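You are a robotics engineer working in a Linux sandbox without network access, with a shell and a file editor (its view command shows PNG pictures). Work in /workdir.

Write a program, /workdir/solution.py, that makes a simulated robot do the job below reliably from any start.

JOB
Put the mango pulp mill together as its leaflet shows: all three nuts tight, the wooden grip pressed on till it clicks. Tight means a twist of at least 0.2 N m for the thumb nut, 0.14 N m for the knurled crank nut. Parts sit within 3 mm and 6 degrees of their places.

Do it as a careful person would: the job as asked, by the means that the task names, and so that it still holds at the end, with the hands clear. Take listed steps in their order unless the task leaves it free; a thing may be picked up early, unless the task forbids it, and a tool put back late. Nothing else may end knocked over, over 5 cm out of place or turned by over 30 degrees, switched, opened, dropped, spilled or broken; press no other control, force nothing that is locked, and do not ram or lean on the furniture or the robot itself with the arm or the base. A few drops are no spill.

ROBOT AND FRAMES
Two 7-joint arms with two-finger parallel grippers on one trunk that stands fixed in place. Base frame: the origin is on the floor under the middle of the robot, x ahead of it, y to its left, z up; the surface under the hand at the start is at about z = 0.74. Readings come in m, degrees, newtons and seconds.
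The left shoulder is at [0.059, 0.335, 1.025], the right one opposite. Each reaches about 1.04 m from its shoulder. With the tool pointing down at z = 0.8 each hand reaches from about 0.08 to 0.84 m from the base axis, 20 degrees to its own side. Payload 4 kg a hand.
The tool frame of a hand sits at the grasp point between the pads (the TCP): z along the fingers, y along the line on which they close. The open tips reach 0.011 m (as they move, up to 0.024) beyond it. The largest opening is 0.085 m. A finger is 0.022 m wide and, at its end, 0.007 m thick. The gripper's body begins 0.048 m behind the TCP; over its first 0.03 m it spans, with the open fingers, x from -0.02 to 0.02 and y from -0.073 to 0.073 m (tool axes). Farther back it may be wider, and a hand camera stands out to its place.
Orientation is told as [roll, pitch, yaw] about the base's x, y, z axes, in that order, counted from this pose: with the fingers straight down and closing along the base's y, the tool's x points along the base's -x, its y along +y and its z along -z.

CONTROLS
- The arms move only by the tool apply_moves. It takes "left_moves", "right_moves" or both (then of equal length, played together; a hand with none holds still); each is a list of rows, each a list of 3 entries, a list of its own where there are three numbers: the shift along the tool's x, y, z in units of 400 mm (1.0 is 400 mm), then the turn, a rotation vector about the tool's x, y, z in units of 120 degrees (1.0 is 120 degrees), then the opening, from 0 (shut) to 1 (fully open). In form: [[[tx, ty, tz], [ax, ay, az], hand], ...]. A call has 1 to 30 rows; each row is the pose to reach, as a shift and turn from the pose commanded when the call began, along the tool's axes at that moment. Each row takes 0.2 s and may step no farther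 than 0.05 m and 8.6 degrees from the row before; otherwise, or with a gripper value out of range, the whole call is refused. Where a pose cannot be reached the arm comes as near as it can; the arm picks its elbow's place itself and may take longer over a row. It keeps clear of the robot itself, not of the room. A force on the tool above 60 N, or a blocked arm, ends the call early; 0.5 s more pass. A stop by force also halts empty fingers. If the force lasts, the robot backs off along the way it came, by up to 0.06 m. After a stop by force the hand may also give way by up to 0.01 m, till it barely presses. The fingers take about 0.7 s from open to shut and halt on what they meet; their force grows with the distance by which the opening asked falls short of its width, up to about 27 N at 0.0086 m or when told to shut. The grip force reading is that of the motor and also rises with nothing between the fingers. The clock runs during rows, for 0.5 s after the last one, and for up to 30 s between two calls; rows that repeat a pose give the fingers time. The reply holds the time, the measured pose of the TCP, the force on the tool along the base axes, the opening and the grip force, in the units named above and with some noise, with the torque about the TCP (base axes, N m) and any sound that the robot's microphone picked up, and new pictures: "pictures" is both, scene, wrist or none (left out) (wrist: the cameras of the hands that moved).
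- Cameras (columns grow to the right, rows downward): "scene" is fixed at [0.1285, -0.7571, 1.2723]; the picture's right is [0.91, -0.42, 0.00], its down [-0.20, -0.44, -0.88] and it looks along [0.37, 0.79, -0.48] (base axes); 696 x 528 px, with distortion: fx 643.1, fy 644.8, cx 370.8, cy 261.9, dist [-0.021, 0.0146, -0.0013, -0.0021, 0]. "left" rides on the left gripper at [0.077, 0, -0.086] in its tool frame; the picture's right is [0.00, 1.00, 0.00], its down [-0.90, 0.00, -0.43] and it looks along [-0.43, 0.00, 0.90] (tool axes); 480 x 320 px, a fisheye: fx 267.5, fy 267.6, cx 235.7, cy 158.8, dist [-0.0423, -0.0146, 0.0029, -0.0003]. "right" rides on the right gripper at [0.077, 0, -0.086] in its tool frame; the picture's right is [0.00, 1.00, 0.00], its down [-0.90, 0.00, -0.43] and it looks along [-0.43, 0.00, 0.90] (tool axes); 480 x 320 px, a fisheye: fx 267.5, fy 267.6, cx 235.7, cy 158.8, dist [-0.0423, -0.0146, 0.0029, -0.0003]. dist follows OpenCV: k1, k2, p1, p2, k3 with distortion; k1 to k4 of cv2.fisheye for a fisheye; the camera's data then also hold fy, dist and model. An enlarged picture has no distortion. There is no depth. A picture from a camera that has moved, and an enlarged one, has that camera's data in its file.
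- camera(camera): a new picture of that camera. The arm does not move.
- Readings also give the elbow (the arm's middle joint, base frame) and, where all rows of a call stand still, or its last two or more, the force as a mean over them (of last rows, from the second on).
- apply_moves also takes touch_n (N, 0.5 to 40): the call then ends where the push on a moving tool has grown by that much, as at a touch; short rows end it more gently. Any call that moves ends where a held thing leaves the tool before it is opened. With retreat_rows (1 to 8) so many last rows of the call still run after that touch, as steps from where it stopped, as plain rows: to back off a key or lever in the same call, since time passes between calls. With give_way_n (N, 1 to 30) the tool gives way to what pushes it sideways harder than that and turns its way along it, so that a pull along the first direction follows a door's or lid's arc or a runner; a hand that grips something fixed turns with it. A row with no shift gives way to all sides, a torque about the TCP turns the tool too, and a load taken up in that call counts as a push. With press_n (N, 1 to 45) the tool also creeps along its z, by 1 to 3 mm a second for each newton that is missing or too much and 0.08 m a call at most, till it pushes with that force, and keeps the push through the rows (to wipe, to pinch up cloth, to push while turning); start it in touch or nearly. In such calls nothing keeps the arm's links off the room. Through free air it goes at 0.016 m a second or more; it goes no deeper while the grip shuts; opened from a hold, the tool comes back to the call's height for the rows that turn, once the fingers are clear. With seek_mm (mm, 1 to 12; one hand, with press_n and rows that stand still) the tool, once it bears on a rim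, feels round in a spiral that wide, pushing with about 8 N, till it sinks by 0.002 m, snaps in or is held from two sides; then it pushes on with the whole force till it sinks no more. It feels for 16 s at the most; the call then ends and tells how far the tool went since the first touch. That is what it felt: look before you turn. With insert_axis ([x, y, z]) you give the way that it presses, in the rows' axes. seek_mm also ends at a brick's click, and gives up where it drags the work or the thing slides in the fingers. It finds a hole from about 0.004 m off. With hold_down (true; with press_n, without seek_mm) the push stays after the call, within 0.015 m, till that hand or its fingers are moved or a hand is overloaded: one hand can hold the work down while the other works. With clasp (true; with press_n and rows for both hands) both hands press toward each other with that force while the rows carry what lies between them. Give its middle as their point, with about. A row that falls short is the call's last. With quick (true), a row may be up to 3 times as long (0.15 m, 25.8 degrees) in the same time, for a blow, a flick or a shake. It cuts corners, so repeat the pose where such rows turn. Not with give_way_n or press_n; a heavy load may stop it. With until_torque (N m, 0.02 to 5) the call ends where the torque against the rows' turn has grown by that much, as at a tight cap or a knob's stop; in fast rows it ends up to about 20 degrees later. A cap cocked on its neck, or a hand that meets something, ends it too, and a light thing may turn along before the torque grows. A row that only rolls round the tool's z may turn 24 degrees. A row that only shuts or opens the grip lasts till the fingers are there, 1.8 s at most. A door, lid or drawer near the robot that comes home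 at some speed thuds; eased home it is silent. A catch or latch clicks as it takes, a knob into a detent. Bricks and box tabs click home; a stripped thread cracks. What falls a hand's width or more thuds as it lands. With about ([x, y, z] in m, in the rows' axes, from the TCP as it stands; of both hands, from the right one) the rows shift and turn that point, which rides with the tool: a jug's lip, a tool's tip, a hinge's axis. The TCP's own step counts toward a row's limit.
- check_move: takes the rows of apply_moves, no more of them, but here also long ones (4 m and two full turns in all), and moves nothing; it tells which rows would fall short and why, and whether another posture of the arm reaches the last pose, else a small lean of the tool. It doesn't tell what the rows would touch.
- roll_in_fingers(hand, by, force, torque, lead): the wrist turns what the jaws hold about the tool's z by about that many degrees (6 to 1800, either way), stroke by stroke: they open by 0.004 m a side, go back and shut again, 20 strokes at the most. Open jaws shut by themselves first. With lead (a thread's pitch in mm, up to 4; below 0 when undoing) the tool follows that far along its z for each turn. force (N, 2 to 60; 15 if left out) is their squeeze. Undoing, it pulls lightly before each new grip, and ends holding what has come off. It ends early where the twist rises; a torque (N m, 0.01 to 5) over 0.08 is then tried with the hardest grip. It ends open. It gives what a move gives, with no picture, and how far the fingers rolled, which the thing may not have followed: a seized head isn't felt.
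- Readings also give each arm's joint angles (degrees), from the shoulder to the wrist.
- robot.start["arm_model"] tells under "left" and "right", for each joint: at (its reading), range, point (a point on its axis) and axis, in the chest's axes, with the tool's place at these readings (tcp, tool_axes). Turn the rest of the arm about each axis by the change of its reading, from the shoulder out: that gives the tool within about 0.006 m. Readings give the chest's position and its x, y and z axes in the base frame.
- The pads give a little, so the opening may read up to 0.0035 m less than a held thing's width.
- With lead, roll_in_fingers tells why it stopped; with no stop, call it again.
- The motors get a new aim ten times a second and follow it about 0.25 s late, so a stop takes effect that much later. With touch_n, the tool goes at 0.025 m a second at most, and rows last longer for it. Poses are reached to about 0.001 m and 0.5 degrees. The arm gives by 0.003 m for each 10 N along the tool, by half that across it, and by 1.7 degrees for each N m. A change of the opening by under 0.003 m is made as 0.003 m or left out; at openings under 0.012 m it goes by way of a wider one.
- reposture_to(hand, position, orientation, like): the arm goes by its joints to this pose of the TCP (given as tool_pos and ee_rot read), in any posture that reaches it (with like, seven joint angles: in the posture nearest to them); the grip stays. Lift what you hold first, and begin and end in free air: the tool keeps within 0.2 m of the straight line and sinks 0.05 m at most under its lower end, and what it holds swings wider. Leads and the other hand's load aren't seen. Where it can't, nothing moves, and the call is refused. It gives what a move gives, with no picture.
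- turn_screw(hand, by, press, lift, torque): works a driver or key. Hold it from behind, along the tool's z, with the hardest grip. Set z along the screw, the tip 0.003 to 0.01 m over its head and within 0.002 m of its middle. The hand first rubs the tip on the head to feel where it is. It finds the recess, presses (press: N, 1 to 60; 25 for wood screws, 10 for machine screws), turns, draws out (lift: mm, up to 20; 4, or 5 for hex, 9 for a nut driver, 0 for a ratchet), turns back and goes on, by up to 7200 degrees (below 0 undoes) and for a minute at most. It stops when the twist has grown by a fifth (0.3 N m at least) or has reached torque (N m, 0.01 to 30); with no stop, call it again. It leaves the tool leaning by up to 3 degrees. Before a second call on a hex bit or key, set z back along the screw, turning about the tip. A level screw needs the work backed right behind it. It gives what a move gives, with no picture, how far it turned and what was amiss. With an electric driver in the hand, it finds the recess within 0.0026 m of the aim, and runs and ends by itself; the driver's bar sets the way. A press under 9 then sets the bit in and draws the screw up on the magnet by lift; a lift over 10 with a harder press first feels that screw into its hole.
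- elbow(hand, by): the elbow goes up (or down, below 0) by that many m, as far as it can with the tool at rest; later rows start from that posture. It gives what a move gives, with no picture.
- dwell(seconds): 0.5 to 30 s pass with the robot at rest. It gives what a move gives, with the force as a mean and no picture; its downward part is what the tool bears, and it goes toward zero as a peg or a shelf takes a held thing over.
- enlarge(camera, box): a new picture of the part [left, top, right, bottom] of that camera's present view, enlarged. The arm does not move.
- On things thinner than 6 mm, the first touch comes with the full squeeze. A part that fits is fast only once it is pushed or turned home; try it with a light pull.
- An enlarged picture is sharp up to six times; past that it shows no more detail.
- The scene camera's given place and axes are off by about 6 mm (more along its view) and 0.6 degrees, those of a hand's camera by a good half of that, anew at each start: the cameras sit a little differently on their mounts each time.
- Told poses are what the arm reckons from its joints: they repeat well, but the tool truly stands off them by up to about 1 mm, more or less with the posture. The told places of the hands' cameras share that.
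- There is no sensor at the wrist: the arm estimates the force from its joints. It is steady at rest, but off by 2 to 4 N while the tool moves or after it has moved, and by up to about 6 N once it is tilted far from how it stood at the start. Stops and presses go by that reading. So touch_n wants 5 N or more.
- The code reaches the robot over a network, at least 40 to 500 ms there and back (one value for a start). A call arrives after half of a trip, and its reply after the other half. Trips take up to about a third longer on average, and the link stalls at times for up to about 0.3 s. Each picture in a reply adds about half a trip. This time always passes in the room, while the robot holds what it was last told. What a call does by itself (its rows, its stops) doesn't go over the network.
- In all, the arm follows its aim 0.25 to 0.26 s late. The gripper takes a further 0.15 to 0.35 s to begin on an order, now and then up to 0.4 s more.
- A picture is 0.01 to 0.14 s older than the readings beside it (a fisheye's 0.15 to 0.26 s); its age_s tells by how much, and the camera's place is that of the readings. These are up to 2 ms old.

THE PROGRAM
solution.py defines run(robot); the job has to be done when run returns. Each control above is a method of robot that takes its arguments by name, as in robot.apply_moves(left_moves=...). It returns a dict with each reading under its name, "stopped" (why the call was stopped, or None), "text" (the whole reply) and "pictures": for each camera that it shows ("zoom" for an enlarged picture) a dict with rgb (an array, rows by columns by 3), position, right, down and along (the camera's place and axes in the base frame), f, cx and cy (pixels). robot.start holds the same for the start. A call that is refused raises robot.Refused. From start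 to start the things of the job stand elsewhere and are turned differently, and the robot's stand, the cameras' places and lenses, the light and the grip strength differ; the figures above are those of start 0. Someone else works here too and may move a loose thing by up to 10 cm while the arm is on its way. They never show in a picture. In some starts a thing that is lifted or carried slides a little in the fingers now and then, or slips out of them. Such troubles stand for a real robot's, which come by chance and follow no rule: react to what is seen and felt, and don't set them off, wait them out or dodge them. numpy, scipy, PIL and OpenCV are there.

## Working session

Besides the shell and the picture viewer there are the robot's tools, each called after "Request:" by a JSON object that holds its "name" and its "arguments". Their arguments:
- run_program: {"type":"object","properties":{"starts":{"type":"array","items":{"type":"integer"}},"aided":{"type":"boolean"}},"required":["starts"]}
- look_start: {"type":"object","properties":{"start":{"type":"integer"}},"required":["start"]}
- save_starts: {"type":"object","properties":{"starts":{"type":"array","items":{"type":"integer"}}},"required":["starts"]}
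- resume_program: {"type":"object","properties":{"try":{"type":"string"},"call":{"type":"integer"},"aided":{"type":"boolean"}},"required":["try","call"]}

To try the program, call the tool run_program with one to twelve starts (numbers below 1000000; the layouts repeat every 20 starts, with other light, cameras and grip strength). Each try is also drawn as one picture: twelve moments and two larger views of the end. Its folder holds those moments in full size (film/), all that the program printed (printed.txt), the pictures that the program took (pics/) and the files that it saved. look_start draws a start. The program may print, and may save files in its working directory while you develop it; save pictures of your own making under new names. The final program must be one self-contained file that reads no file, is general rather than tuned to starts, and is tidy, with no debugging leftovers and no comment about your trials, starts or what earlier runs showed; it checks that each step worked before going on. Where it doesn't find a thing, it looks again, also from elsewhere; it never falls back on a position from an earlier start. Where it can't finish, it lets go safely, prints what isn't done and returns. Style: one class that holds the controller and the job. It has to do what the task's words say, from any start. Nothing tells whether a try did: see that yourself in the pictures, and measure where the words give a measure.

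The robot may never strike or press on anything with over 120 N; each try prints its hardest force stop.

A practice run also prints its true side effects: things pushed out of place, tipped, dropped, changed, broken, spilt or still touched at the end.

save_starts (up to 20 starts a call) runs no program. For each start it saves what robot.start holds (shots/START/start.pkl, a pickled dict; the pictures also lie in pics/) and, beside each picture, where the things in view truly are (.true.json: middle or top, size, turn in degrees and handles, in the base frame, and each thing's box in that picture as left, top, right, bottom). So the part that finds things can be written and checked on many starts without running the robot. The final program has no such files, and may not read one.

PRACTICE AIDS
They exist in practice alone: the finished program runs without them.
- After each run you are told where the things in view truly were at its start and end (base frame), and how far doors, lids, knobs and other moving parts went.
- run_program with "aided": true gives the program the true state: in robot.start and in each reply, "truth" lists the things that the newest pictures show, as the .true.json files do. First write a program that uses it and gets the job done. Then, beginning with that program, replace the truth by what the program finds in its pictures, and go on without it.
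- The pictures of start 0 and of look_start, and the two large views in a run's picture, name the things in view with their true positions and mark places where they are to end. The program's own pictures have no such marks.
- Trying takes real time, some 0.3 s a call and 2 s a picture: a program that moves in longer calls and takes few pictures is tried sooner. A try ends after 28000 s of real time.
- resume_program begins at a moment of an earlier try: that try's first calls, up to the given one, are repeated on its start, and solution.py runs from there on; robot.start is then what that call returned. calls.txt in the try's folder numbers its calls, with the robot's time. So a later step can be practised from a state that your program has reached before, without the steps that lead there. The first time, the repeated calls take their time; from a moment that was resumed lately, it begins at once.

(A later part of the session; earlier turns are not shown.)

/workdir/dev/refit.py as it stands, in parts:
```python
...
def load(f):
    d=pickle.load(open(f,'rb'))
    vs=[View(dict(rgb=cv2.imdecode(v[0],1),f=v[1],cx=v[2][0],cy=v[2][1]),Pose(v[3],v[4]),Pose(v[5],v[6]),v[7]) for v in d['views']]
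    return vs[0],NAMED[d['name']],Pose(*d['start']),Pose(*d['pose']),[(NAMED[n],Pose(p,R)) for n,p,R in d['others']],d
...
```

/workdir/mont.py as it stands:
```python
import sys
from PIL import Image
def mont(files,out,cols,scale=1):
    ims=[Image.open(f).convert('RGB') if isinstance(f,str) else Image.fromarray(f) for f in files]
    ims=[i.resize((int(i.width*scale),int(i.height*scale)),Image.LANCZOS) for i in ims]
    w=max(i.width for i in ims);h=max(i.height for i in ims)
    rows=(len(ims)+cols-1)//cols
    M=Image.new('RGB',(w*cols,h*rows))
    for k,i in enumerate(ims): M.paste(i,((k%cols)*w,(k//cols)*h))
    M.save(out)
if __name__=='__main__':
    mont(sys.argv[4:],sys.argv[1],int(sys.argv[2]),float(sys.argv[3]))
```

```bash
cd /workdir && python3 mont.py v/a.png 2 1 runs/022_start19/fit109.jpg runs/022_start19/fit110.jpg runs/022_start19/fit112.jpg runs/022_start19/fit113.jpg; grep -n -A14 "CENTRE_CRANK" runs/020_start1[89]/log.txt | cut -c1-220 | head -60; grep -h "FIT.*\(paddle\|crank \)\|^REL" runs/020_start18/log.txt runs/020_start19/log.txt | cut -c1-170 | tail -70
```

```text
runs/020_start18/log.txt:549:CENTRE_CRANK
runs/020_start18/log.txt-550-SWING_CRANK
runs/020_start18/log.txt-551-  #303 t1185 l apply  (409.2 86.9 948.7 | 1.2 -75.2 -95.7) F [0.5, 0.9, 0.4] Mz -0.05 w 11.5 j67 68 -20 el 336 443 1322
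runs/020_start18/log.txt-552-REL swung stand -95.0 crank 65.0 paddle -68.0 nut 133.0 sieve -89.0 crank-paddle 13.0 nut-paddle -159.0
runs/020_start18/log.txt-553-  #305 t1188 l apply  (409.2 86.9 948.7 | 1.1 -75.2 -95.6) F [0.6, 0.6, 0.2] Mz -0.03 w 7.2 j67 68 -20 el 336 443 1321
runs/020_start18/log.txt-554-  #306 t1192 r apply  (338.9 29.4 995.4 | -0.1 0.1 174.6) F [0.8, 0.1, 0.0] Mz -0.06 w 13.2 j67 70 -50 el 132 -182 1412
runs/020_start18/log.txt-555-  FIT133 stand (384.4 26.8 740.0 | 0.0 0.0 84.8) d [-0.25, -0.36, 0.0] sup 0.93 n 56
runs/020_start18/log.txt-556-  FIT134 crank (384.6 26.6 920.1 | -0.1 -0.1 62.1) d [0.27, -0.21, 0.07] sup 0.81 n 220
runs/020_start18/log.txt-557-  FIT135 paddle (384.7 26.3 853.9 | -0.2 0.2 49.7) d [0.07, 0.18, 0.0] sup 0.77 n 149
runs/020_start18/log.txt-558-TURN_PADDLE
runs/020_start18/log.txt-559-  #310 t1199 r apply  (336.6 35.4 940.1 | 0.1 14.7 169.5) F [-1.1, 1.0, 0.1] Mz 0.13 w 13.2 j67 52 -71 el 96 -159 1408
runs/020_start18/log.txt-560-  #311 t1203 r apply {'touch_n': 8} (349.4 32.4 893.6 | 0.0 15.2 169.9) F [-1.7, -0.9, 1.1] Mz -0.05 w 13.2 j67 44 -70 el 109 -133 1394
runs/020_start18/log.txt-561-  #312 t1204 r apply  (349.6 32.7 893.5 | 0.1 15.2 169.8) F [-0.5, 0.4, 1.0] Mz -0.13 w 4.1 j67 44 -70 el 109 -133 1393
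runs/020_start18/log.txt-562-  #313 t1208 r apply {'touch_n': 25} (351.2 23.2 894.7 | -0.8 15.0 -175.5) F [3.6, 0.9, 3.5] Mz -0.9 w 5.3 j67 37 -55 el 120 -163 1406
runs/020_start18/log.txt-563-  #314 t1210 r apply  (350.6 24.3 894.6 | 0.0 15.1 -178.6) F [2.7, -0.5, 2.3] Mz -0.74 w 4.3 j67 39 -59 el 117 -155 1403
--
runs/020_start19/log.txt:479:CENTRE_CRANK
runs/020_start19/log.txt-480-SWING_CRANK
runs/020_start19/log.txt-481-  #259 t1011 l apply  (397.7 63.9 948.4 | -0.8 -74.9 -94.6) F [1.0, -0.9, 1.1] Mz -0.47 w 10.8 j67 57 -22 el 335 479 1306
runs/020_start19/log.txt-482-REL swung stand 169.0 crank 30.0 paddle -102.0 nut -118.0 sieve -84.0 crank-paddle 12.0 nut-paddle -16.0
runs/020_start19/log.txt-483-  #261 t1012 l apply  (397.0 63.4 948.5 | -1.1 -75.0 -94.4) F [-0.5, -0.6, 1.3] Mz -0.58 w 7.6 j67 57 -22 el 335 478 1306
runs/020_start19/log.txt-484-  #262 t1017 r apply  (342.1 -19.3 995.6 | 0.1 0.0 -100.8) F [1.4, 2.9, 0.2] Mz 0.2 w 13.2 j67 67 33 el 146 -234 1425
runs/020_start19/log.txt-485-  FIT118 stand (349.7 23.0 740.0 | 0.0 0.0 169.3) d [0.11, -0.48, 0.0] sup 0.80 n 59
runs/020_start19/log.txt-486-  FIT119 crank (350.8 24.5 920.0 | 0.6 -1.0 29.2) d [1.08, 1.45, 0.04] sup 0.53 n 220
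runs/020_start19/log.txt-487-  FIT120 paddle (351.1 24.0 853.9 | 0.2 0.2 15.8) d [0.48, 0.25, 0.0] sup 0.79 n 119
runs/020_start19/log.txt-488-TURN_PADDLE
runs/020_start19/log.txt-489-  #266 t1022 r apply  (339.4 -23.5 939.8 | -0.2 14.9 -103.9) F [1.7, 2.1, 2.6] Mz 0.24 w 13.2 j67 40 45 el 138 -267 1433
runs/020_start19/log.txt-490-  #267 t1026 r apply {'touch_n': 8} (342.4 -10.0 893.4 | 0.0 15.2 -104.4) F [0.3, 1.9, 0.8] Mz 0.24 w 13.2 j67 31 46 el 168 -239 1421
runs/020_start19/log.txt-491-  #268 t1027 r apply  (342.3 -10.1 893.5 | 0.0 15.2 -104.2) F [0.5, 1.7, 0.8] Mz 0.32 w 4.0 j67 31 46 el 168 -239 1421
runs/020_start19/log.txt-492-  #269 t1030 r apply {'touch_n': 25} (349.8 -12.5 893.9 | -0.4 15.1 -87.7) F [-4.8, -0.3, 1.8] Mz -0.32 w 6.4 j67 37 66 el 194 -245 1415
runs/020_start19/log.txt-493-  #270 t1032 r apply  (349.2 -10.7 893.0 | -0.3 15.2 -91.3) F [-2.6, 2.5, 1.0] Mz -0.26 w 5.6 j67 36 62 el 189 -243 1416
REL swung stand -95.0 crank 65.0 paddle -68.0 nut 133.0 sieve -89.0 crank-paddle 13.0 nut-paddle -159.0
  FIT134 crank (384.6 26.6 920.1 | -0.1 -0.1 62.1) d [0.27, -0.21, 0.07] sup 0.81 n 220
  FIT135 paddle (384.7 26.3 853.9 | -0.2 0.2 49.7) d [0.07, 0.18, 0.0] sup 0.77 n 149
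REL turned 12.4 4.0 stand -95.0 crank 62.0 paddle -69.0 nut 131.0 sieve -88.0 crank-paddle 11.0 nut-paddle -160.0
  FIT137 crank (384.5 26.4 920.0 | -0.3 -0.1 62.2) d [0.42, -0.12, 0.02] sup 0.77 n 217
  FIT138 paddle (384.6 25.6 853.9 | -0.4 0.4 51.2) d [-0.21, -0.75, 0.0] sup 0.77 n 150
REL turned 11.0 5.0 stand -95.0 crank 63.0 paddle -67.0 nut 132.0 sieve -88.0 crank-paddle 10.0 nut-paddle -161.0
  FIT140 crank (384.5 26.6 920.1 | -0.2 0.2 62.4) d [0.44, 0.01, 0.13] sup 0.76 n 219
  FIT141 paddle (384.3 25.7 853.9 | -0.2 0.7 52.6) d [-0.06, -0.21, 0.0] sup 0.77 n 150
REL turned 9.8 6.0 stand -95.0 crank 63.0 paddle -66.0 nut 132.0 sieve -87.0 crank-paddle 9.0 nut-paddle -162.0
  FIT143 crank (384.0 25.2 920.1 | 0.4 -0.2 62.1) d [-0.06, 0.77, 0.06] sup 0.64 n 218
  FIT144 paddle (384.7 25.2 853.9 | -0.5 1.0 53.9) d [0.11, -0.21, 0.0] sup 0.78 n 160
REL turned 8.2 7.0 stand -95.0 crank 63.0 paddle -65.0 nut 132.0 sieve -87.0 crank-paddle 8.0 nut-paddle -163.0
  FIT146 crank (384.8 26.7 920.1 | -0.3 0.3 62.5) d [0.84, 0.08, 0.11] sup 0.79 n 219
  FIT147 paddle (384.5 25.5 853.9 | -0.2 0.4 54.9) d [-0.14, -0.16, 0.0] sup 0.88 n 172
REL swung stand -95.0 crank 83.0 paddle -45.0 nut 152.0 sieve -87.0 crank-paddle 8.0 nut-paddle -163.0
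REL centred stand -95.0 crank 83.0 paddle -45.0 nut 152.0 sieve -87.0 crank-paddle 8.0 nut-paddle -163.0
  FIT150 crank nut (391.1 -319.0 743.4 | 0.0 0.0 0.0) d [0.54, -0.13, -0.55] sup 0.41 n 81
  FIT156 crank (383.9 26.6 920.1 | -0.3 -0.4 83.7) d [0.41, 1.69, 0.06] sup 0.95 n 197
  FIT9 paddle (441.2 211.4 743.8 | 0.0 0.0 34.5) d [0.37, -0.34, -0.23] sup 0.89 n 479
  FIT10 paddle (441.1 211.4 744.0 | 0.0 0.0 34.5) d [-0.01, 0.0, 0.0] sup 0.87 n 479
  FIT28 paddle (441.2 211.3 743.8 | 0.0 0.0 34.5) d [0.23, 0.05, -0.19] sup 0.86 n 479
  FIT29 paddle (441.2 211.3 744.0 | 0.0 0.0 34.5) d [-0.0, 0.0, 0.0] sup 0.85 n 479
  FIT37 paddle (441.3 211.4 745.1 | 0.0 0.0 34.8) d [-0.39, -0.39, 1.08] sup 0.86 n 404
  FIT38 paddle (441.6 211.7 744.0 | 0.0 0.0 34.8) d [-0.02, 0.01, 0.0] sup 0.81 n 405
  FIT40 paddle (348.4 24.7 899.3 | 0.3 0.3 85.4) d [0.2, 0.54, 0.06] sup 0.71 n 307
  FIT41 paddle (348.4 24.0 900.7 | 0.3 0.4 85.4) d [0.2, -0.17, 1.47] sup 0.75 n 306
  FIT42 paddle (348.5 23.7 901.0 | 0.2 1.0 85.1) d [0.22, -0.45, 0.77] sup 0.70 n 306
  FIT43 paddle (350.2 22.4 854.8 | 0.0 -0.1 85.5) d [0.03, -0.41, 0.92] sup 0.78 n 405
  FIT45 crank nut (277.4 -271.2 745.4 | 0.0 0.0 0.0) d [0.15, 0.0, 1.41] sup 0.69 n 88
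  FIT48 crank nut (417.4 -135.0 745.5 | 0.0 0.0 0.0) d [-0.52, -0.61, 1.46] sup 0.45 n 82
  FIT57 crank (407.1 -208.6 744.9 | 0.0 0.0 -98.1) d [-0.16, 0.16, 0.95] sup 0.95 n 273
  FIT58 crank (407.3 -208.5 744.0 | 0.0 0.0 -98.1) d [-0.02, -0.06, 0.0] sup 0.95 n 273
  FIT59 crank nut (277.4 -271.2 745.5 | 0.0 0.0 0.0) d [-0.08, 0.18, 1.47] sup 0.72 n 88
  FIT62 crank nut (277.2 -271.2 744.0 | 0.0 0.0 0.0) d [-0.06, 0.02, 0.0] sup 0.68 n 88
  FIT65 crank nut (331.3 -294.0 744.1 | 0.0 0.0 0.0) d [-0.12, -0.41, 0.08] sup 0.43 n 97
  FIT68 crank nut (415.6 -133.8 745.8 | 0.0 0.0 0.0) d [-0.62, 0.76, 1.84] sup 0.60 n 81
  FIT75 paddle (350.8 23.3 853.9 | -0.1 -0.1 85.6) d [0.15, 0.05, 0.0] sup 0.79 n 432
  FIT100 crank (405.9 -208.5 744.6 | 0.0 0.0 -97.9) d [0.08, 0.48, 0.6] sup 0.94 n 236
  FIT101 crank (405.8 -208.8 744.0 | 0.0 0.0 -97.9) d [-0.0, -0.04, 0.0] sup 0.91 n 236
  FIT103 crank (349.8 24.0 964.0 | 0.0 -0.3 85.7) d [-0.06, -0.17, 0.01] sup 0.94 n 231
  FIT104 crank (349.8 23.8 964.2 | 0.1 -0.1 85.7) d [-0.09, -0.3, 0.19] sup 0.94 n 231
  FIT105 crank (349.8 23.8 964.2 | 0.1 -0.1 85.7) d [-0.09, -0.3, 0.19] sup 0.94 n 231
  FIT106 paddle (349.7 24.8 853.9 | 0.4 -0.4 85.6) d [0.03, 0.15, 0.0] sup 0.73 n 350
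  FIT107 crank (350.1 24.3 920.9 | 0.6 7.0 85.2) d [1.09, -1.28, 0.15] sup 0.94 n 223
  FIT108 crank nut (276.4 -271.1 745.3 | 0.0 0.0 0.0) d [0.75, 0.04, 1.27] sup 0.89 n 80
  FIT111 crank nut (275.4 -271.4 744.0 | 0.0 0.0 0.0) d [-0.01, 0.04, 0.0] sup 0.91 n 80
  FIT113 crank nut (348.9 25.5 962.9 | 0.2 0.2 100.0) d [-0.1, 0.22, -0.01] sup 0.94 n 51
  FIT114 crank nut (348.7 25.6 963.0 | 0.6 -0.4 100.0) d [-0.22, 0.36, 0.09] sup 0.96 n 52
  FIT115 crank nut (348.7 25.6 963.0 | 0.6 -0.4 100.0) d [-0.22, 0.36, 0.09] sup 0.96 n 52
  FIT117 crank nut (349.4 25.6 929.2 | 1.0 0.7 169.4) d [0.07, -0.29, 0.23] sup 0.84 n 81
REL swung stand 169.0 crank 30.0 paddle -102.0 nut -118.0 sieve -84.0 crank-paddle 12.0 nut-paddle -16.0
  FIT119 crank (350.8 24.5 920.0 | 0.6 -1.0 29.2) d [1.08, 1.45, 0.04] sup 0.53 n 220
  FIT120 paddle (351.1 24.0 853.9 | 0.2 0.2 15.8) d [0.48, 0.25, 0.0] sup 0.79 n 119
REL turned 13.3 4.0 stand 168.0 crank 30.0 paddle -101.0 nut -118.0 sieve -85.0 crank-paddle 11.0 nut-paddle -17.0
  FIT122 crank (352.5 24.7 920.0 | -0.2 -0.5 30.2) d [0.68, -0.73, 0.03] sup 0.59 n 223
  FIT123 paddle (352.7 24.2 853.9 | -0.8 -0.5 18.8) d [-0.06, -0.78, 0.0] sup 0.78 n 102
REL turned 11.4 5.0 stand 167.0 crank 31.0 paddle -99.0 nut -117.0 sieve -86.0 crank-paddle 10.0 nut-paddle -18.0
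  FIT125 crank (352.6 25.2 920.1 | 0.0 -0.3 30.8) d [0.57, 0.81, 0.1] sup 0.62 n 222
  FIT126 paddle (352.7 25.3 853.9 | -0.3 -0.2 20.4) d [0.05, -0.02, 0.0] sup 0.67 n 113
REL turned 10.3 6.0 stand 167.0 crank 32.0 paddle -98.0 nut -116.0 sieve -86.0 crank-paddle 10.0 nut-paddle -18.0
  FIT128 crank (352.7 25.0 920.0 | 0.1 -0.4 31.9) d [0.53, 0.48, 0.0] sup 0.46 n 222
  FIT129 paddle (353.4 25.6 853.9 | 0.0 -0.1 22.4) d [0.26, 0.18, 0.0] sup 0.69 n 113
REL turned 9.5 7.0 stand 167.0 crank 32.0 paddle -96.0 nut -115.0 sieve -86.0 crank-paddle 8.0 nut-paddle -19.0
  FIT131 crank (353.7 26.0 920.1 | -0.0 -0.2 32.2) d [0.32, 0.71, 0.09] sup 0.59 n 222
  FIT132 paddle (353.8 26.4 853.9 | 0.4 0.1 23.8) d [0.03, 0.21, 0.0] sup 0.73 n 113
REL swung stand 167.0 crank 87.0 paddle -41.0 nut -60.0 sieve -86.0 crank-paddle 8.0 nut-paddle -19.0
REL centred stand 167.0 crank 87.0 paddle -41.0 nut -60.0 sieve -86.0 crank-paddle 8.0 nut-paddle -19.0
  FIT135 crank nut (333.8 -295.3 743.4 | 0.0 0.0 0.0) d [0.27, -0.31, -0.65] sup 0.31 n 81
  FIT141 crank (353.4 28.7 920.0 | -0.4 -0.6 87.3) d [0.06, -0.38, 0.05] sup 0.89 n 197
```

View /workdir/v/a.png

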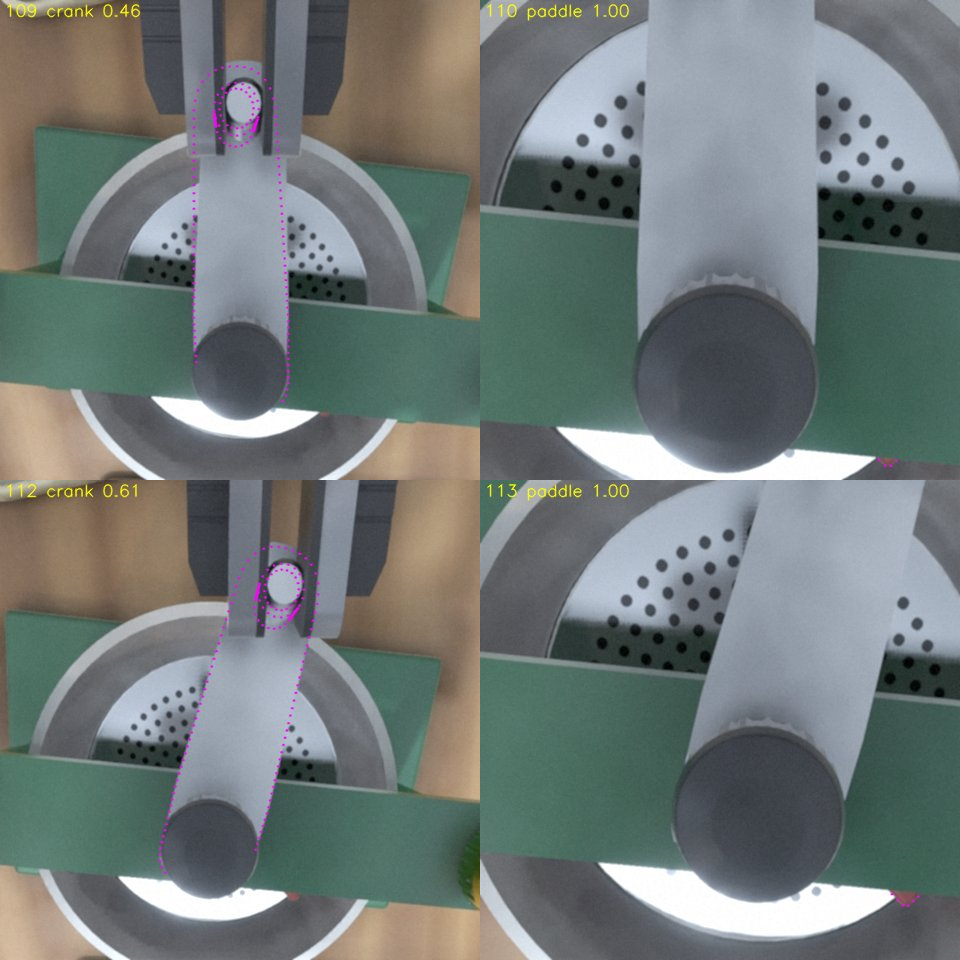

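```bash
cd /workdir && python3 - <<'E'
import json,numpy as np
L=('pulp cup','mill hopper','sieve disc','mill paddle'); R=('shaft sleeve','mill bridge','mill crank','thumb nut','knurled crank nut','crank grip')
for S in range(20):
    T={(t['name'],tuple(t['centre'])):t for c in('scene','left','right') for t in json.load(open(f'shots/{S}/pics/000_{c}.true.json'))['things']}.values()
    s=[np.array(t['centre'][:2])*1e3 for t in T if t['name']=='pulp mill stand'][0]
    out=[]
    for G in (L,R):
        P=np.array([np.array(t['centre'][:2])*1e3-s for t in T if t['name'] in G])
        out.append('n%d x %4.0f..%4.0f y %4.0f..%4.0f'%(len(P),P[:,0].min(),P[:,0].max(),P[:,1].min(),P[:,1].max()) if len(P) else '')
    print(S,s.round(),*out,sep=' | ')
E
grep -h -o "r [a-z]* .*el [-0-9 ]*" runs/020_start1[89]/log.txt | sed 's/.*el //' | awk '{print $2}' | sort -n | sed -n '1p;$p'; grep -n -B8 -A6 '!!!' runs/020_start13/log.txt | cut -c1-230 | head -60
```

```text
0 | [506. -12.] | n4 x  -89..  66 y  253.. 386 | n7 x -121..  76 y -337..-169
1 | [408.  47.] | n4 x -106..  48 y  244.. 376 | n7 x -110..  89 y -379..-207
2 | [575.  16.] | n4 x -140..  33 y  210.. 360 | n7 x -158..  45 y -385..-210
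3 | [598. -35.] | n4 x -158..  10 y  207.. 352 | n7 x -164..  39 y -362..-187
4 | [509. -82.] | n4 x  -95..  53 y  187.. 321 | n7 x -133..  70 y -363..-191
5 | [430. -43.] | n4 x  -22.. 136 y  190.. 325 | n7 x  -41.. 154 y -388..-219
6 | [459.  -7.] | n4 x  -47.. 106 y  207.. 339 | n7 x  -88.. 111 y -361..-193
7 | [716. -39.] | n4 x -170..  -8 y  207.. 346 | n7 x -193..   2 y -360..-190
8 | [420.  68.] | n4 x   -7.. 144 y  193.. 326 | n7 x  -21.. 178 y -363..-191
9 | [550.  10.] | n4 x  -96..  62 y  213.. 348 | n7 x -113..  89 y -377..-201
10 | [370. -42.] | n4 x  -56..  94 y  213.. 346 | n7 x  -72.. 124 y -330..-161
11 | [364.   4.] | n4 x    0.. 153 y  186.. 319 | n7 x  -45.. 155 y -347..-178
12 | [454. -16.] | n4 x -113..  54 y  223.. 367 | n7 x -138..  58 y -340..-169
13 | [428. -81.] | n4 x -128..  29 y  157.. 291 | n7 x -153..  46 y -324..-151
14 | [421. -23.] | n4 x  -22.. 137 y  169.. 305 | n7 x  -55.. 142 y -366..-195
15 | [463. -56.] | n4 x -106..  55 y  219.. 357 | n7 x -124..  71 y -317..-147
16 | [474. -40.] | n4 x  -69..  83 y  211.. 344 | n7 x  -89.. 113 y -358..-187
17 | [506. -39.] | n4 x -109..  55 y  209.. 349 | n7 x -126..  77 y -369..-197
18 | [383.  25.] | n4 x  -22.. 135 y  176.. 310 | n7 x  -51.. 149 y -343..-173
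19 | [350.  24.] | n4 x  -38.. 106 y  176.. 313 | n7 x  -74.. 129 y -318..-147
-461
-37
156-LOWER left
157-  #85 t157 l apply {'touch_n': 7} (428.3 -80.7 913.6 | -0.1 0.3 90.3) F [0.5, 0.2, 1.4] Mz 0.01 w 12.1 j67 68 28 el 297 182 1339 stopped in row 19 (left hand): TOUCH
158-  END True [-0.01, -0.48, -0.95]
159-LEAVE paddle
160-  #86 t159 l apply  (428.2 -80.7 913.6 | -0.1 0.3 90.3) F [0.5, 0.2, 0.9] Mz -0.01 w 28.5 j67 68 28 el 297 182 1339
161-  #87 t161 l apply  (428.4 -81.2 983.3 | -0.1 0.3 90.3) F [0.2, -0.7, 1.1] Mz -0.16 w 28.5 j67 78 29 el 281 191 1355
162-  FIT38 paddle (428.1 -80.9 853.3 | 0.1 -0.2 84.7) d [-0.07, 0.34, -0.64] sup 0.81 n 430
163-  #89 t165 l apply  (403.2 274.4 1059.2 | -0.2 7.8 27.0) F [0.3, -0.5, -0.2] Mz 0.01 w 28.5 j67 86 121 el 180 467 1404 the left upper arm leant on something, up to 31 N stops so far: 1 stopped in row 12 (left hand): the arm wa
164:!!! mount_paddle Lost the left hand was stopped: stopped in row 12 (left hand): the arm was blocked; the commanded pose is now the measured one
165-  TRUE pulp mill stand [0.428, -0.081, 0.832] yaw -169.0 tilt 0 [0.74, 0.924]
166-  TRUE pulp cup [0.428, -0.082, 0.783] yaw -70.0 tilt 0 [0.754, 0.812]
167-  TRUE mill hopper [0.427, -0.081, 0.854] yaw -69.0 tilt 0 [0.819, 0.889]
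168-  TRUE sieve disc [0.428, -0.082, 0.858] yaw -70.0 tilt 0 [0.85, 0.867]
169-  TRUE mill paddle [0.436, -0.087, 0.896] yaw -35.0 tilt 0 [0.853, 0.939]
170-  TRUE shaft sleeve [0.395, -0.232, 0.755] yaw -87.0 tilt 0 [0.744, 0.767]
--
175-  TRUE knurled crank nut [0.283, -0.393, 0.752] yaw -87.0 tilt 0 [0.744, 0.761]
176-  TRUE crank grip [0.344, -0.405, 0.761] yaw -87.0 tilt 0 [0.744, 0.778]
177-  TRUE mill crank tray [0.374, -0.318, 0.754] yaw -87.0 tilt 0 [0.74, 0.768]
178-  TRUE mill bowl tray [0.386, 0.154, 0.747] yaw -91.0 tilt 0 [0.74, 0.754]
179-MOUNT_PADDLE
180-TAKE paddle
181-SURVEY paddle
182-  #92 t170 l apply  (398.5 285.3 1076.8 | 1.1 7.7 17.6) F [0.1, 0.0, 0.3] Mz -0.08 w 28.5 j67 91 132 el 173 456 1410 the left upper arm leant on something, up to 91 N hardest press of base, trunk or arm so far: 87 N stops so f
183:!!! survey Lost the left hand was stopped: stopped in row 5 (left hand): the arm was blocked (upper arm on something outside); the commanded pose is now the measured one
184-  TRUE pulp mill stand [0.428, -0.081, 0.832] yaw -169.0 tilt 0 [0.74, 0.924]
185-  TRUE pulp cup [0.428, -0.082, 0.783] yaw -70.0 tilt 0 [0.754, 0.812]
186-  TRUE mill hopper [0.427, -0.081, 0.854] yaw -69.0 tilt 0 [0.819, 0.889]
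187-  TRUE sieve disc [0.428, -0.082, 0.858] yaw -70.0 tilt 0 [0.85, 0.867]
188-  TRUE mill paddle [0.436, -0.087, 0.896] yaw -35.0 tilt 0 [0.853, 0.939]
189-  TRUE shaft sleeve [0.395, -0.232, 0.755] yaw -87.0 tilt 0 [0.744, 0.767]
--
210-  #106 t192 l apply  (398.7 270.2 1071.1 | 0.3 10.3 15.0) F [1.1, -0.7, 0.6] Mz -0.04 w 28.5 j67 89 146 el 163 394 1428 hardest press of base, trunk or arm so far: 87 N stops so far: 2
211-  SPOT paddle
212-  #108 t196 l apply  (379.4 0.4 1070.0 | -0.0 12.7 15.0) F [0.6, -0.1, 0.3] Mz 0.0 w 28.5 j67 92 108 el 278 284 1382 hardest press of base, trunk or arm so far: 87 N stops so far: 2
213-  SPOT paddle (648 42 -0)
214-  #110 t199 l apply  (540.4 39.1 1070.0 | -0.2 0.2 14.8) F [0.2, -0.2, -0.1] Mz -0.09 w 28.5 j67 96 120 el 325 266 1346 hardest press of base, trunk or arm so far: 87 N stops so far: 2
215-  SPOT paddle (859 117 -0) (878 -155 -0)
216-  #112 t203 l apply  (319.3 400.1 1070.5 | 0.2 19.9 15.2) F [1.4, -0.6, 0.4] Mz -0.08 w 28.5 j67 96 170 el 116 407 1435 hardest press of base, trunk or arm so far: 87 N stops so far: 2
217-  SPOT paddle
218:!!! survey Failed the paddle was not found
219-  TRUE pulp mill stand [0.428, -0.081, 0.832] yaw -169.0 tilt 0 [0.74, 0.924]
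220-  TRUE pulp cup [0.428, -0.082, 0.783] yaw -70.0 tilt 0 [0.754, 0.812]
221-  TRUE mill hopper [0.427, -0.081, 0.854] yaw -69.0 tilt 0 [0.819, 0.889]
222-  TRUE sieve disc [0.428, -0.082, 0.858] yaw -70.0 tilt 0 [0.85, 0.867]
223-  TRUE mill paddle [0.436, -0.087, 0.896] yaw -35.0 tilt 0 [0.853, 0.939]
224-  TRUE shaft sleeve [0.395, -0.232, 0.755] yaw -87.0 tilt 0 [0.744, 0.767]
```

```bash
cd /workdir && sed -n '/MOUNT_CUP/,/MOUNT_HOPPER/p' runs/020_start18/log.txt | cut -c1-200 | grep -v "FIT\|SPOT" | head -70; grep -h "roll_" runs/020_start18/log.txt | cut -c1-420
```

```text
MOUNT_CUP
TAKE cup
SURVEY cup
  #10 t18 l apply  (390.3 290.1 1069.8 | -0.1 11.3 14.9) F [-1.4, -2.2, -1.0] Mz 0.02 w 85.2 j67 89 155 el 147 370 1435
CHOOSE_GRASP cup
  GRASP (361.7 209.9 744.0 | 0.0 0.0 0.0) tilt 0 (35, 0) room 12.0
  #16 t26 l apply  (361.3 210.2 966.8 | -0.0 -0.2 34.9) F [-0.7, 0.6, -0.2] Mz 0.13 w 78.5 j67 58 116 el 128 345 1440
  #17 t28 l apply  (361.8 209.4 841.6 | 0.1 0.0 35.3) F [-0.9, -0.4, 1.0] Mz 0.22 w 78.5 j67 35 103 el 231 333 1409
  #19 t32 l apply  (360.6 210.1 827.7 | 0.1 0.1 34.9) F [0.5, 0.4, -0.3] Mz 0.22 w 78.5 j67 32 102 el 244 329 1403
  #20 t33 l apply {'touch_n': 9} (360.5 209.1 811.6 | 0.1 0.1 34.8) F [0.2, 0.2, 2.0] Mz 0.22 w 78.5 j67 29 100 el 258 322 1396
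  #21 t36 l apply  (360.7 209.2 812.0 | 0.1 0.1 34.9) F [0.3, 0.4, 2.1] Mz 0.22 w 57.6 j67 29 100 el 258 322 1396
  #22 t38 l apply  (360.1 210.5 1010.0 | -0.3 0.3 34.9) F [0.6, -1.4, 0.9] Mz -0.06 w 57.1 j67 67 119 el 103 345 1443
  #23 t41 l apply  (384.2 23.8 1009.0 | 0.3 -0.1 39.7) F [0.6, 0.5, -0.8] Mz 0.18 w 57.1 j67 73 84 el 225 278 1408
  #24 t43 l apply  (384.7 25.1 932.0 | -0.2 0.2 39.2) F [2.2, -1.5, 1.1] Mz 0.19 w 57.1 j67 60 81 el 252 267 1394
SEE_HELD left
  HELD True cup (-1.1 0.0 62.6 | -0.1 -0.2 34.9) world (385.5 25.5 869.4 | -0.2 -0.2 4.3)
  TRUE pulp cup [0.385, 0.025, 0.9] yaw -89.0 tilt 0 [0.87, 0.929]
  #27 t47 l apply  (382.8 23.9 840.2 | 0.1 0.2 39.7) F [0.2, 0.4, 1.2] Mz 0.24 w 57.1 j67 47 76 el 292 236 1363
  #28 t49 l apply {'touch_n': 9} (383.1 24.6 827.1 | 0.1 0.2 39.7) F [0.6, -1.2, 1.2] Mz 0.25 w 57.1 j67 45 75 el 298 231 1358
LOWER left
  #29 t51 l apply {'touch_n': 7} (383.0 24.5 824.7 | -0.0 0.2 39.8) F [0.0, 1.2, 0.2] Mz 0.16 w 57.1 j67 44 75 el 299 230 1357 stopped in row 5 (left hand): TOUCH
  #30 t52 l apply {'touch_n': 7} (383.1 24.5 824.8 | -0.0 0.2 39.8) F [-1.7, 0.2, 1.5] Mz 0.15 w 57.1 j67 44 75 el 299 230 1357 stopped in row 4 (left hand): TOUCH
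  #31 t70 l apply {'press_n': 8, 'seek_mm': 3} (379.2 22.9 825.3 | 0.6 0.3 43.5) F [1.0, -2.0, 8.2] Mz 0.04 w 57.1 j67 45 71 el 297 227 1357 the left tool went since the first touch: [-0.0043, -0.0014
  #32 t71 l apply {'touch_n': 7} (379.0 23.5 825.0 | 1.1 0.3 43.5) F [0.1, 0.1, 0.9] Mz 0.03 w 57.1 j67 46 71 el 298 226 1356 stopped in row 2 (left hand): TOUCH
  END False [-4.04, -0.8, 8.36]
  #33 t74 l apply  (376.7 25.0 1005.1 | 0.7 0.2 43.3) F [0.1, 0.1, -2.9] Mz -0.08 w 57.1 j67 73 80 el 224 279 1409
  #34 t75 l apply  (383.8 24.5 1005.1 | 0.2 0.0 39.7) F [0.3, -0.8, 0.7] Mz 0.06 w 57.1 j67 73 83 el 227 280 1408
  #35 t78 l apply  (382.4 23.7 926.8 | -0.1 0.5 39.2) F [-0.7, -0.5, 1.8] Mz 0.16 w 57.1 j67 60 80 el 255 267 1392
SEE_HELD left
  HELD True cup (-1.1 0.0 62.6 | -0.1 -0.2 34.9) world (382.9 24.0 864.2 | -0.3 0.1 4.3)
  TRUE pulp cup [0.383, 0.024, 0.894] yaw -89.0 tilt 1 [0.865, 0.924]
  #38 t82 l apply  (382.7 24.3 839.7 | 0.1 0.0 39.7) F [1.1, -1.7, -0.4] Mz 0.16 w 57.1 j67 47 75 el 293 236 1363
  #39 t83 l apply {'touch_n': 9} (382.2 24.2 827.1 | -0.0 0.5 39.2) F [0.9, -0.2, -0.5] Mz 0.24 w 57.1 j67 45 75 el 300 234 1357
LOWER left
  #40 t85 l apply {'touch_n': 7} (383.2 24.1 824.6 | -0.1 0.5 39.2) F [1.2, -2.3, 0.2] Mz 0.16 w 57.1 j67 44 75 el 301 233 1356 stopped in row 6 (left hand): TOUCH
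  #41 t87 l apply {'touch_n': 7} (383.1 23.8 824.7 | -0.2 0.0 39.6) F [0.0, 0.1, -0.1] Mz 0.15 w 57.1 j67 44 74 el 299 231 1357 stopped in row 4 (left hand): TOUCH
  #42 t94 l apply {'press_n': 8, 'seek_mm': 3} (381.3 24.1 825.0 | 0.2 0.4 41.5) F [0.4, -2.0, 2.6] Mz 0.09 w 57.1 j67 45 73 el 300 231 1356 the left tool went since the first touch: [-0.0017, 0.0004,
  #43 t96 l apply {'touch_n': 7} (381.5 23.9 824.8 | 0.3 0.4 41.3) F [-1.0, 0.1, 3.6] Mz 0.03 w 57.1 j67 45 73 el 300 231 1356 stopped in row 4 (left hand): TOUCH
  END False [-1.05, -0.26, 8.16]
  #44 t98 l apply  (381.3 24.6 1004.9 | 0.3 0.4 41.3) F [1.5, -0.3, -0.5] Mz 0.08 w 57.1 j67 73 82 el 227 281 1408
  #45 t99 l apply  (382.6 23.8 1005.0 | -0.3 0.1 39.5) F [1.2, -1.5, 1.1] Mz 0.1 w 57.1 j67 72 83 el 226 282 1408
  #46 t101 l apply  (382.1 24.7 926.6 | -0.0 0.2 39.3) F [0.6, -0.5, 0.8] Mz 0.18 w 57.1 j67 60 80 el 256 267 1392
SEE_HELD left
  HELD False cup (-1.2 0.0 55.5 | -0.1 -0.2 34.9) world (382.8 25.4 871.1 | -0.0 -0.0 4.4)
  TRUE pulp cup [0.382, 0.025, 0.901] yaw -90.0 tilt 0 [0.872, 0.93]
SET_DOWN left
  #49 t105 l apply  (382.2 24.3 997.1 | 0.4 0.4 39.3) F [0.1, 1.2, -1.1] Mz 0.0 w 57.1 j67 72 83 el 232 280 1406
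  #50 t108 l apply  (360.7 209.9 997.2 | 0.1 0.2 35.1) F [0.6, -0.6, 1.1] Mz 0.12 w 57.1 j67 65 117 el 113 347 1442
  #51 t110 l apply  (361.2 208.6 829.7 | -0.1 -0.3 34.6) F [-0.5, 0.9, 1.3] Mz 0.17 w 57.1 j67 32 100 el 244 334 1403
  #52 t114 l apply {'touch_n': 7} (361.2 209.6 800.6 | 0.2 0.4 35.1) F [-1.3, 0.7, -1.9] Mz 0.23 w 57.1 j67 28 96 el 272 325 1388
  #53 t116 l apply  (361.1 209.6 800.5 | 0.2 0.4 35.1) F [-1.6, 0.7, -1.4] Mz 0.23 w 69.6 j67 28 96 el 272 325 1388
  #54 t118 l apply  (361.3 209.0 825.1 | 0.2 0.4 35.1) F [1.8, -2.1, -0.4] Mz 0.06 w 69.6 j67 32 99 el 251 336 1400
TAKE cup
CHOOSE_GRASP cup
  GRASP (360.6 209.9 744.0 | 0.0 0.0 0.0) tilt 0 (35, 0) room 12.0
  #55 t120 l apply  (361.2 208.6 967.7 | 0.2 0.4 35.1) F [-1.5, -0.3, -1.5] Mz 0.03 w 77.5 j67 59 114 el 134 352 1438
  #56 t122 l apply  (360.5 210.4 966.4 | 0.0 -0.3 35.1) F [-0.4, -1.1, 0.2] Mz 0.08 w 77.5 j67 58 114 el 131 351 1439
  #57 t124 l apply  (359.8 209.0 842.4 | -0.0 0.4 34.8) F [-0.6, -1.1, 1.7] Mz 0.24 w 77.5 j67 35 101 el 236 345 1407
SURVEY cup
  #59 t127 l apply  (360.2 209.0 967.0 | -0.0 0.3 34.8) F [1.3, 0.2, -0.7] Mz -0.03 w 77.5 j67 59 115 el 132 351 1439
  #60 t130 l apply  (389.7 290.7 1069.8 | -0.3 11.3 15.2) F [-0.8, -0.5, 1.0] Mz 0.05 w 77.5 j67 89 154 el 147 378 1434
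CHOOSE_GRASP cup
  GRASP (366.6 240.0 744.0 | 0.0 0.0 0.0) tilt 0 (35, 0) room 12.0
  #66 t138 l apply  (366.0 239.5 967.3 | 0.4 0.1 34.7) F [0.6, -1.6, 1.0] Mz 0.21 w 77.5 j67 59 121 el 125 354 1440
  #67 t140 l apply  (367.3 240.1 841.3 | 0.0 0.0 34.7) F [-0.3, -0.9, 0.7] Mz 0.24 w 77.5 j67 34 108 el 230 355 1409
  #69 t143 l apply  (366.3 240.2 827.2 | 0.0 0.0 35.2) F [0.3, -0.9, -0.3] Mz 0.26 w 77.5 j67 32 105 el 242 351 1403
  #70 t145 l apply {'touch_n': 9} (365.4 240.1 812.1 | 0.0 0.0 35.2) F [-0.5, 0.1, -1.6] Mz 0.25 w 77.5 j67 28 103 el 256 346 1397
  #71 t147 l apply  (365.5 240.2 812.6 | 0.0 0.0 35.2) F [-0.3, -0.1, -1.7] Mz 0.24 w 57.6 j67 28 103 el 256 346 1397
  #72 t150 l apply  (364.6 239.4 1010.6 | -0.2 -0.2 35.2) F [-0.1, 0.2, 0.3] Mz 0.05 w 57.6 j67 66 124 el 95 348 1444
  #73 t152 l apply  (383.5 24.9 1009.5 | 0.0 0.1 39.2) F [-0.1, 1.4, -0.7] Mz 0.18 w 57.6 j67 74 82 el 233 287 1406
  #207 t486 r roll_ {'lead': 1.0, 'torque': 0.3, 'by': 1100.0} (376.6 -55.0 944.5 | 0.6 -0.1 0.8) F [-0.5, 0.8, -0.1] Mz 0.19 w 40.1 j67 76 -175 el 72 -42 1332 fingers rolled: 1020.0 strokes: 6
  #208 t548 r roll_ {'lead': 1.0, 'torque': 0.3, 'by': 1100.0} (375.7 -54.7 942.8 | -0.1 0.1 1.2) F [-0.3, 1.1, -0.7] Mz 0.01 w 39.1 j67 76 -176 el 72 -42 1331 fingers rolled: 720.0 strokes: 5
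  #210 t603 r roll_ {'lead': 1.0, 'torque': 0.3, 'by': 1160.0} (376.2 -55.0 941.3 | -0.4 0.2 176.4) F [0.1, 0.2, -0.2] Mz 0.1 w 39.6 j67 59 -32 el 142 -191 1414 fingers rolled: 424.0 strokes: 5 stopped: the twist at the wrist rose to the torque asked for
  #211 t615 r roll_ {'lead': 1.0, 'torque': 0.3, 'by': 736.0} (375.9 -55.0 941.4 | -0.4 0.2 171.5) F [0.4, 0.8, 0.5] Mz 0.15 w 40.1 j67 59 -37 el 141 -191 1414 fingers rolled: 1.0 strokes: 2 stopped: the twist at the wrist rose to the torque asked for
  #234 t722 r roll_ {'lead': 1.0, 'torque': 0.3, 'by': 1100.0} (391.1 104.3 945.7 | 0.6 0.6 40.2) F [0.0, 2.1, 0.5] Mz 0.02 w 39.1 j67 75 -174 el 150 -72 1344 fingers rolled: 980.0 strokes: 6
  #237 t785 r roll_ {'lead': 1.0, 'torque': 0.3, 'by': 1100.0} (391.1 104.7 942.5 | 0.2 -0.4 39.7) F [0.9, 1.8, 0.5] Mz 0.01 w 39.1 j67 72 -175 el 148 -74 1347 fingers rolled: 720.0 strokes: 5
  #238 t838 r roll_ {'lead': 1.0, 'torque': 0.3, 'by': 1200.0} (391.3 104.4 941.3 | -0.5 0.7 163.0) F [-0.6, 1.2, -0.1] Mz 0.02 w 40.1 j67 68 -68 el 206 -128 1364 fingers rolled: 457.0 strokes: 5 stopped: the twist at the wrist rose to the torque asked for
  #240 t852 r roll_ {'lead': 1.0, 'torque': 0.3, 'by': 743.0} (391.6 104.2 941.1 | -0.1 0.1 159.8) F [-1.7, 0.3, 0.7] Mz 0.09 w 39.1 j67 69 -70 el 207 -126 1362 fingers rolled: 1.0 strokes: 2 stopped: the twist at the wrist rose to the torque asked for
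  #294 t1046 r roll_ {'lead': 1.0, 'torque': 0.25, 'by': 1100.0} (382.8 25.3 962.4 | -0.1 0.2 19.5) F [0.3, 0.5, -0.3] Mz -0.13 w 32.4 j67 77 -176 el 91 -60 1346 fingers rolled: 1000.0 strokes: 6
  #296 t1109 r roll_ {'lead': 1.0, 'torque': 0.25, 'by': 1100.0} (382.5 26.3 957.8 | -0.3 -0.6 19.5) F [0.5, -0.2, 0.5] Mz 0.11 w 32.9 j67 76 -175 el 85 -55 1343 fingers rolled: 720.0 strokes: 5
  #298 t1165 r roll_ {'lead': 1.0, 'torque': 0.25, 'by': 1180.0} (382.7 25.9 957.5 | 0.0 0.5 86.4) F [0.1, 0.6, -0.3] Mz -0.24 w 33.1 j67 69 -123 el 131 -120 1383 fingers rolled: 502.0 strokes: 5 stopped: the twist at the wrist rose to the torque asked for
  #300 t1179 r roll_ {'lead': 1.0, 'torque': 0.25, 'by': 678.0} (382.4 24.0 957.0 | -0.3 0.1 74.3) F [0.2, 1.3, 0.3] Mz -0.06 w 32.4 j67 69 -134 el 126 -117 1382 fingers rolled: 2.0 strokes: 2 stopped: the twist at the wrist rose to the torque asked for
```

```bash
cd /workdir && for d in runs/01[4-9]_* runs/020_*; do [ -f $d/log.txt ] || continue; echo -n "$d: "; sed -n '/MOUNT_CUP/,/MOUNT_HOPPER/p' $d/log.txt | grep -B1 "END" | grep -v '^--' | sed 's/.*touch_n.: 7} //; s/F \[.*//' | tr '\n' ' ' | cut -c1-330; grep -m1 "SEAT cup" $d/log.txt | cut -c1-110; done; sed -n '/MOUNT_CUP/,/MOUNT_HOPPER/p' runs/020_start18/log.txt | cut -c1-200 | grep -v "SPOT" | tail -32 | head -24
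```

```text
runs/014_start0: runs/015_start0: runs/016_start0: runs/017_start1: (401.4 47.1 825.4 | 1.1 2.2 27.8)    END False [-6.64, 0.0, 9.89] 
runs/017_start10: (369.5 -43.0 825.5 | -0.2 -0.4 71.9)    END True [-0.08, 0.23, 2.56] 
SEAT cup (0.0 0.0 14.0 | 0.1 -0.0 -0.0) stand (369.6 -43.2 740.0 | 0.0 0.0 26.8) lett -1.97
runs/017_start13: (428.6 -80.6 825.2 | -0.0 0.6 56.3)    END True [0.25, -0.37, 2.88] 
SEAT cup (0.0 0.0 14.0 | 0.4 -0.2 -0.0) stand (428.5 -79.9 740.0 | 0.0 0.0 11.4) lett -2.32
runs/017_start16: (475.1 -41.1 825.4 | -0.5 0.2 82.2)    END True [0.56, -0.68, 3.46] 
SEAT cup (0.0 0.0 14.0 | 0.1 -0.1 -0.0) stand (474.5 -40.6 740.0 | 0.0 0.0 36.9) lett 2.33
runs/017_start18: (383.5 24.3 824.8 | -0.2 0.4 39.4)    END True [0.63, -0.38, 1.45] 
SEAT cup (0.0 0.0 14.0 | -0.3 -0.2 0.0) stand (383.1 24.9 740.0 | 0.0 0.0 84.4) lett -1.85
runs/017_start19: (349.7 22.6 826.1 | -0.2 0.1 34.5)    END True [0.3, -0.31, 3.75] 
SEAT cup (0.0 0.0 14.0 | -0.0 0.1 -0.0) stand (349.4 22.9 740.0 | 0.0 0.0 168.9) lett 1.86
runs/017_start2: (546.5 14.6 825.7 | 0.0 0.3 43.3)    END True [-0.08, 0.11, 2.71] 
SEAT cup (0.0 0.0 14.0 | -0.3 -0.2 0.0) stand (546.8 14.8 740.0 | 0.0 0.0 88.2) lett 4.1
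runs/017_start3: (598.0 -34.2 824.6 | 0.1 0.2 65.8)    END True [0.34, -0.45, 0.99] 
SEAT cup (0.0 0.0 14.0 | -0.3 -0.5 0.0) stand (597.6 -33.6 740.0 | 0.0 0.0 110.1) lett 2.05
runs/017_start4: (508.3 -81.3 825.1 | 0.0 0.4 53.0)    END True [0.34, 0.06, 1.79] 
SEAT cup (0.0 0.0 14.0 | -0.2 -0.3 0.0) stand (508.4 -80.9 740.0 | 0.0 0.0 98.0) lett -2.0
runs/017_start7: (596.5 -41.0 825.1 | -0.1 0.3 58.9)    END True [0.29, -0.27, 2.29] 
SEAT cup (0.0 0.0 14.0 | -0.2 -0.3 0.0) stand (596.2 -40.6 740.0 | 0.0 0.0 103.5) lett -3.22
runs/017_start8: (420.4 67.4 825.1 | -0.3 0.3 63.1)    END True [0.8, -0.87, 2.53] 
SEAT cup (0.0 0.0 14.0 | -0.1 -0.1 0.0) stand (419.3 67.8 740.0 | 0.0 0.0 108.4) lett 1.89
runs/017_start9: (518.7 8.5 825.3 | -0.1 0.4 96.3)    END True [0.22, -0.78, 2.96] 
SEAT cup (0.0 0.0 14.0 | 0.2 -0.1 -0.0) stand (518.4 9.7 740.0 | 0.0 0.0 51.2) lett 3.99
runs/018_start19: runs/018_start20: runs/018_start25: runs/018_start26: runs/018_start34: runs/018_start37: runs/019_start9: runs/020_start13: (428.3 -80.8 825.2 | -0.2 0.3 56.0)    END True [0.33, -0.14, 2.69] 
SEAT cup (0.0 0.0 14.0 | 0.2 -0.1 -0.0) stand (428.2 -80.4 740.0 | 0.0 0.0 11.1) lett -2.3
runs/020_start18: (379.0 23.5 825.0 | 1.1 0.3 43.5)    END False [-4.04, -0.8, 8.36] (381.5 23.9 824.8 | 0.3 0.4 41.3)    END False [-1.05, -0.26, 8.16] (383.6 24.6 824.7 | -0.1 0.3 39.6)    END True [0.16, -0.17, 1.1] 
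SEAT cup (0.0 0.0 14.0 | -0.3 -0.2 0.0) stand (383.6 24.9 740.0 | 0.0 0.0 84.3) lett -4.2
runs/020_start19: (349.7 22.5 825.9 | -0.4 0.0 34.0)    END True [0.38, -0.35, 3.33] 
SEAT cup (0.0 0.0 14.0 | -0.0 0.1 -0.0) stand (349.2 22.8 740.0 | 0.0 0.0 168.7) lett 1.83
  #66 t138 l apply  (366.0 239.5 967.3 | 0.4 0.1 34.7) F [0.6, -1.6, 1.0] Mz 0.21 w 77.5 j67 59 121 el 125 354 1440
  #67 t140 l apply  (367.3 240.1 841.3 | 0.0 0.0 34.7) F [-0.3, -0.9, 0.7] Mz 0.24 w 77.5 j67 34 108 el 230 355 1409
  FIT34 cup (366.0 239.9 743.1 | 0.0 0.0 0.0) d [0.34, 0.46, -0.92] sup 0.83 n 243
  FIT35 cup (365.7 239.7 744.0 | 0.0 0.0 0.0) d [0.17, 0.14, 0.0] sup 0.62 n 242
  #69 t143 l apply  (366.3 240.2 827.2 | 0.0 0.0 35.2) F [0.3, -0.9, -0.3] Mz 0.26 w 77.5 j67 32 105 el 242 351 1403
  #70 t145 l apply {'touch_n': 9} (365.4 240.1 812.1 | 0.0 0.0 35.2) F [-0.5, 0.1, -1.6] Mz 0.25 w 77.5 j67 28 103 el 256 346 1397
  #71 t147 l apply  (365.5 240.2 812.6 | 0.0 0.0 35.2) F [-0.3, -0.1, -1.7] Mz 0.24 w 57.6 j67 28 103 el 256 346 1397
  #72 t150 l apply  (364.6 239.4 1010.6 | -0.2 -0.2 35.2) F [-0.1, 0.2, 0.3] Mz 0.05 w 57.6 j67 66 124 el 95 348 1444
  #73 t152 l apply  (383.5 24.9 1009.5 | 0.0 0.1 39.2) F [-0.1, 1.4, -0.7] Mz 0.18 w 57.6 j67 74 82 el 233 287 1406
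  #74 t154 l apply  (383.4 25.0 933.0 | 0.0 0.1 39.7) F [-0.1, -0.2, 1.7] Mz 0.18 w 57.6 j67 61 78 el 259 273 1391
  FIT36 stand (383.6 24.9 740.0 | 0.0 0.0 84.3) d [0.08, 0.18, 0.0] sup 0.80 n 524
SEE_HELD left
  FIT37 cup (383.6 25.1 864.2 | 0.1 -0.3 4.5) d [0.36, 0.23, -0.21] sup 0.63 n 227
  FIT38 cup (383.8 25.4 863.4 | 0.2 -0.3 4.5) d [0.61, 0.54, -1.0] sup 0.91 n 227
  FIT39 cup (383.8 25.4 863.4 | 0.2 -0.3 4.5) d [0.61, 0.54, -1.0] sup 0.91 n 227
  HELD True cup (-0.7 0.0 69.6 | -0.2 -0.3 35.2) world (383.8 25.4 863.4 | 0.2 -0.3 4.5)
  TRUE pulp cup [0.383, 0.025, 0.894] yaw -91.0 tilt 0 [0.864, 0.923]
  #77 t159 l apply  (383.3 25.3 847.1 | -0.1 0.1 39.7) F [0.7, 0.2, 0.5] Mz 0.21 w 57.6 j67 48 73 el 297 247 1363
  #78 t160 l apply {'touch_n': 9} (383.3 24.5 833.8 | -0.1 0.7 39.2) F [-1.4, 0.3, 0.4] Mz 0.24 w 57.6 j67 46 73 el 305 244 1356
LOWER left
  #79 t164 l apply {'touch_n': 7} (383.6 24.6 824.7 | -0.1 0.3 39.6) F [-0.3, -1.0, 2.1] Mz 0.22 w 57.6 j67 45 72 el 307 239 1353 stopped in row 11 (left hand): TOUCH
  END True [0.16, -0.17, 1.1]
LEAVE cup
  #80 t165 l apply  (383.6 24.8 825.1 | -0.0 0.3 39.6) F [-1.3, -1.0, 2.9] Mz 0.2 w 62.9 j67 45 72 el 307 239 1353
```

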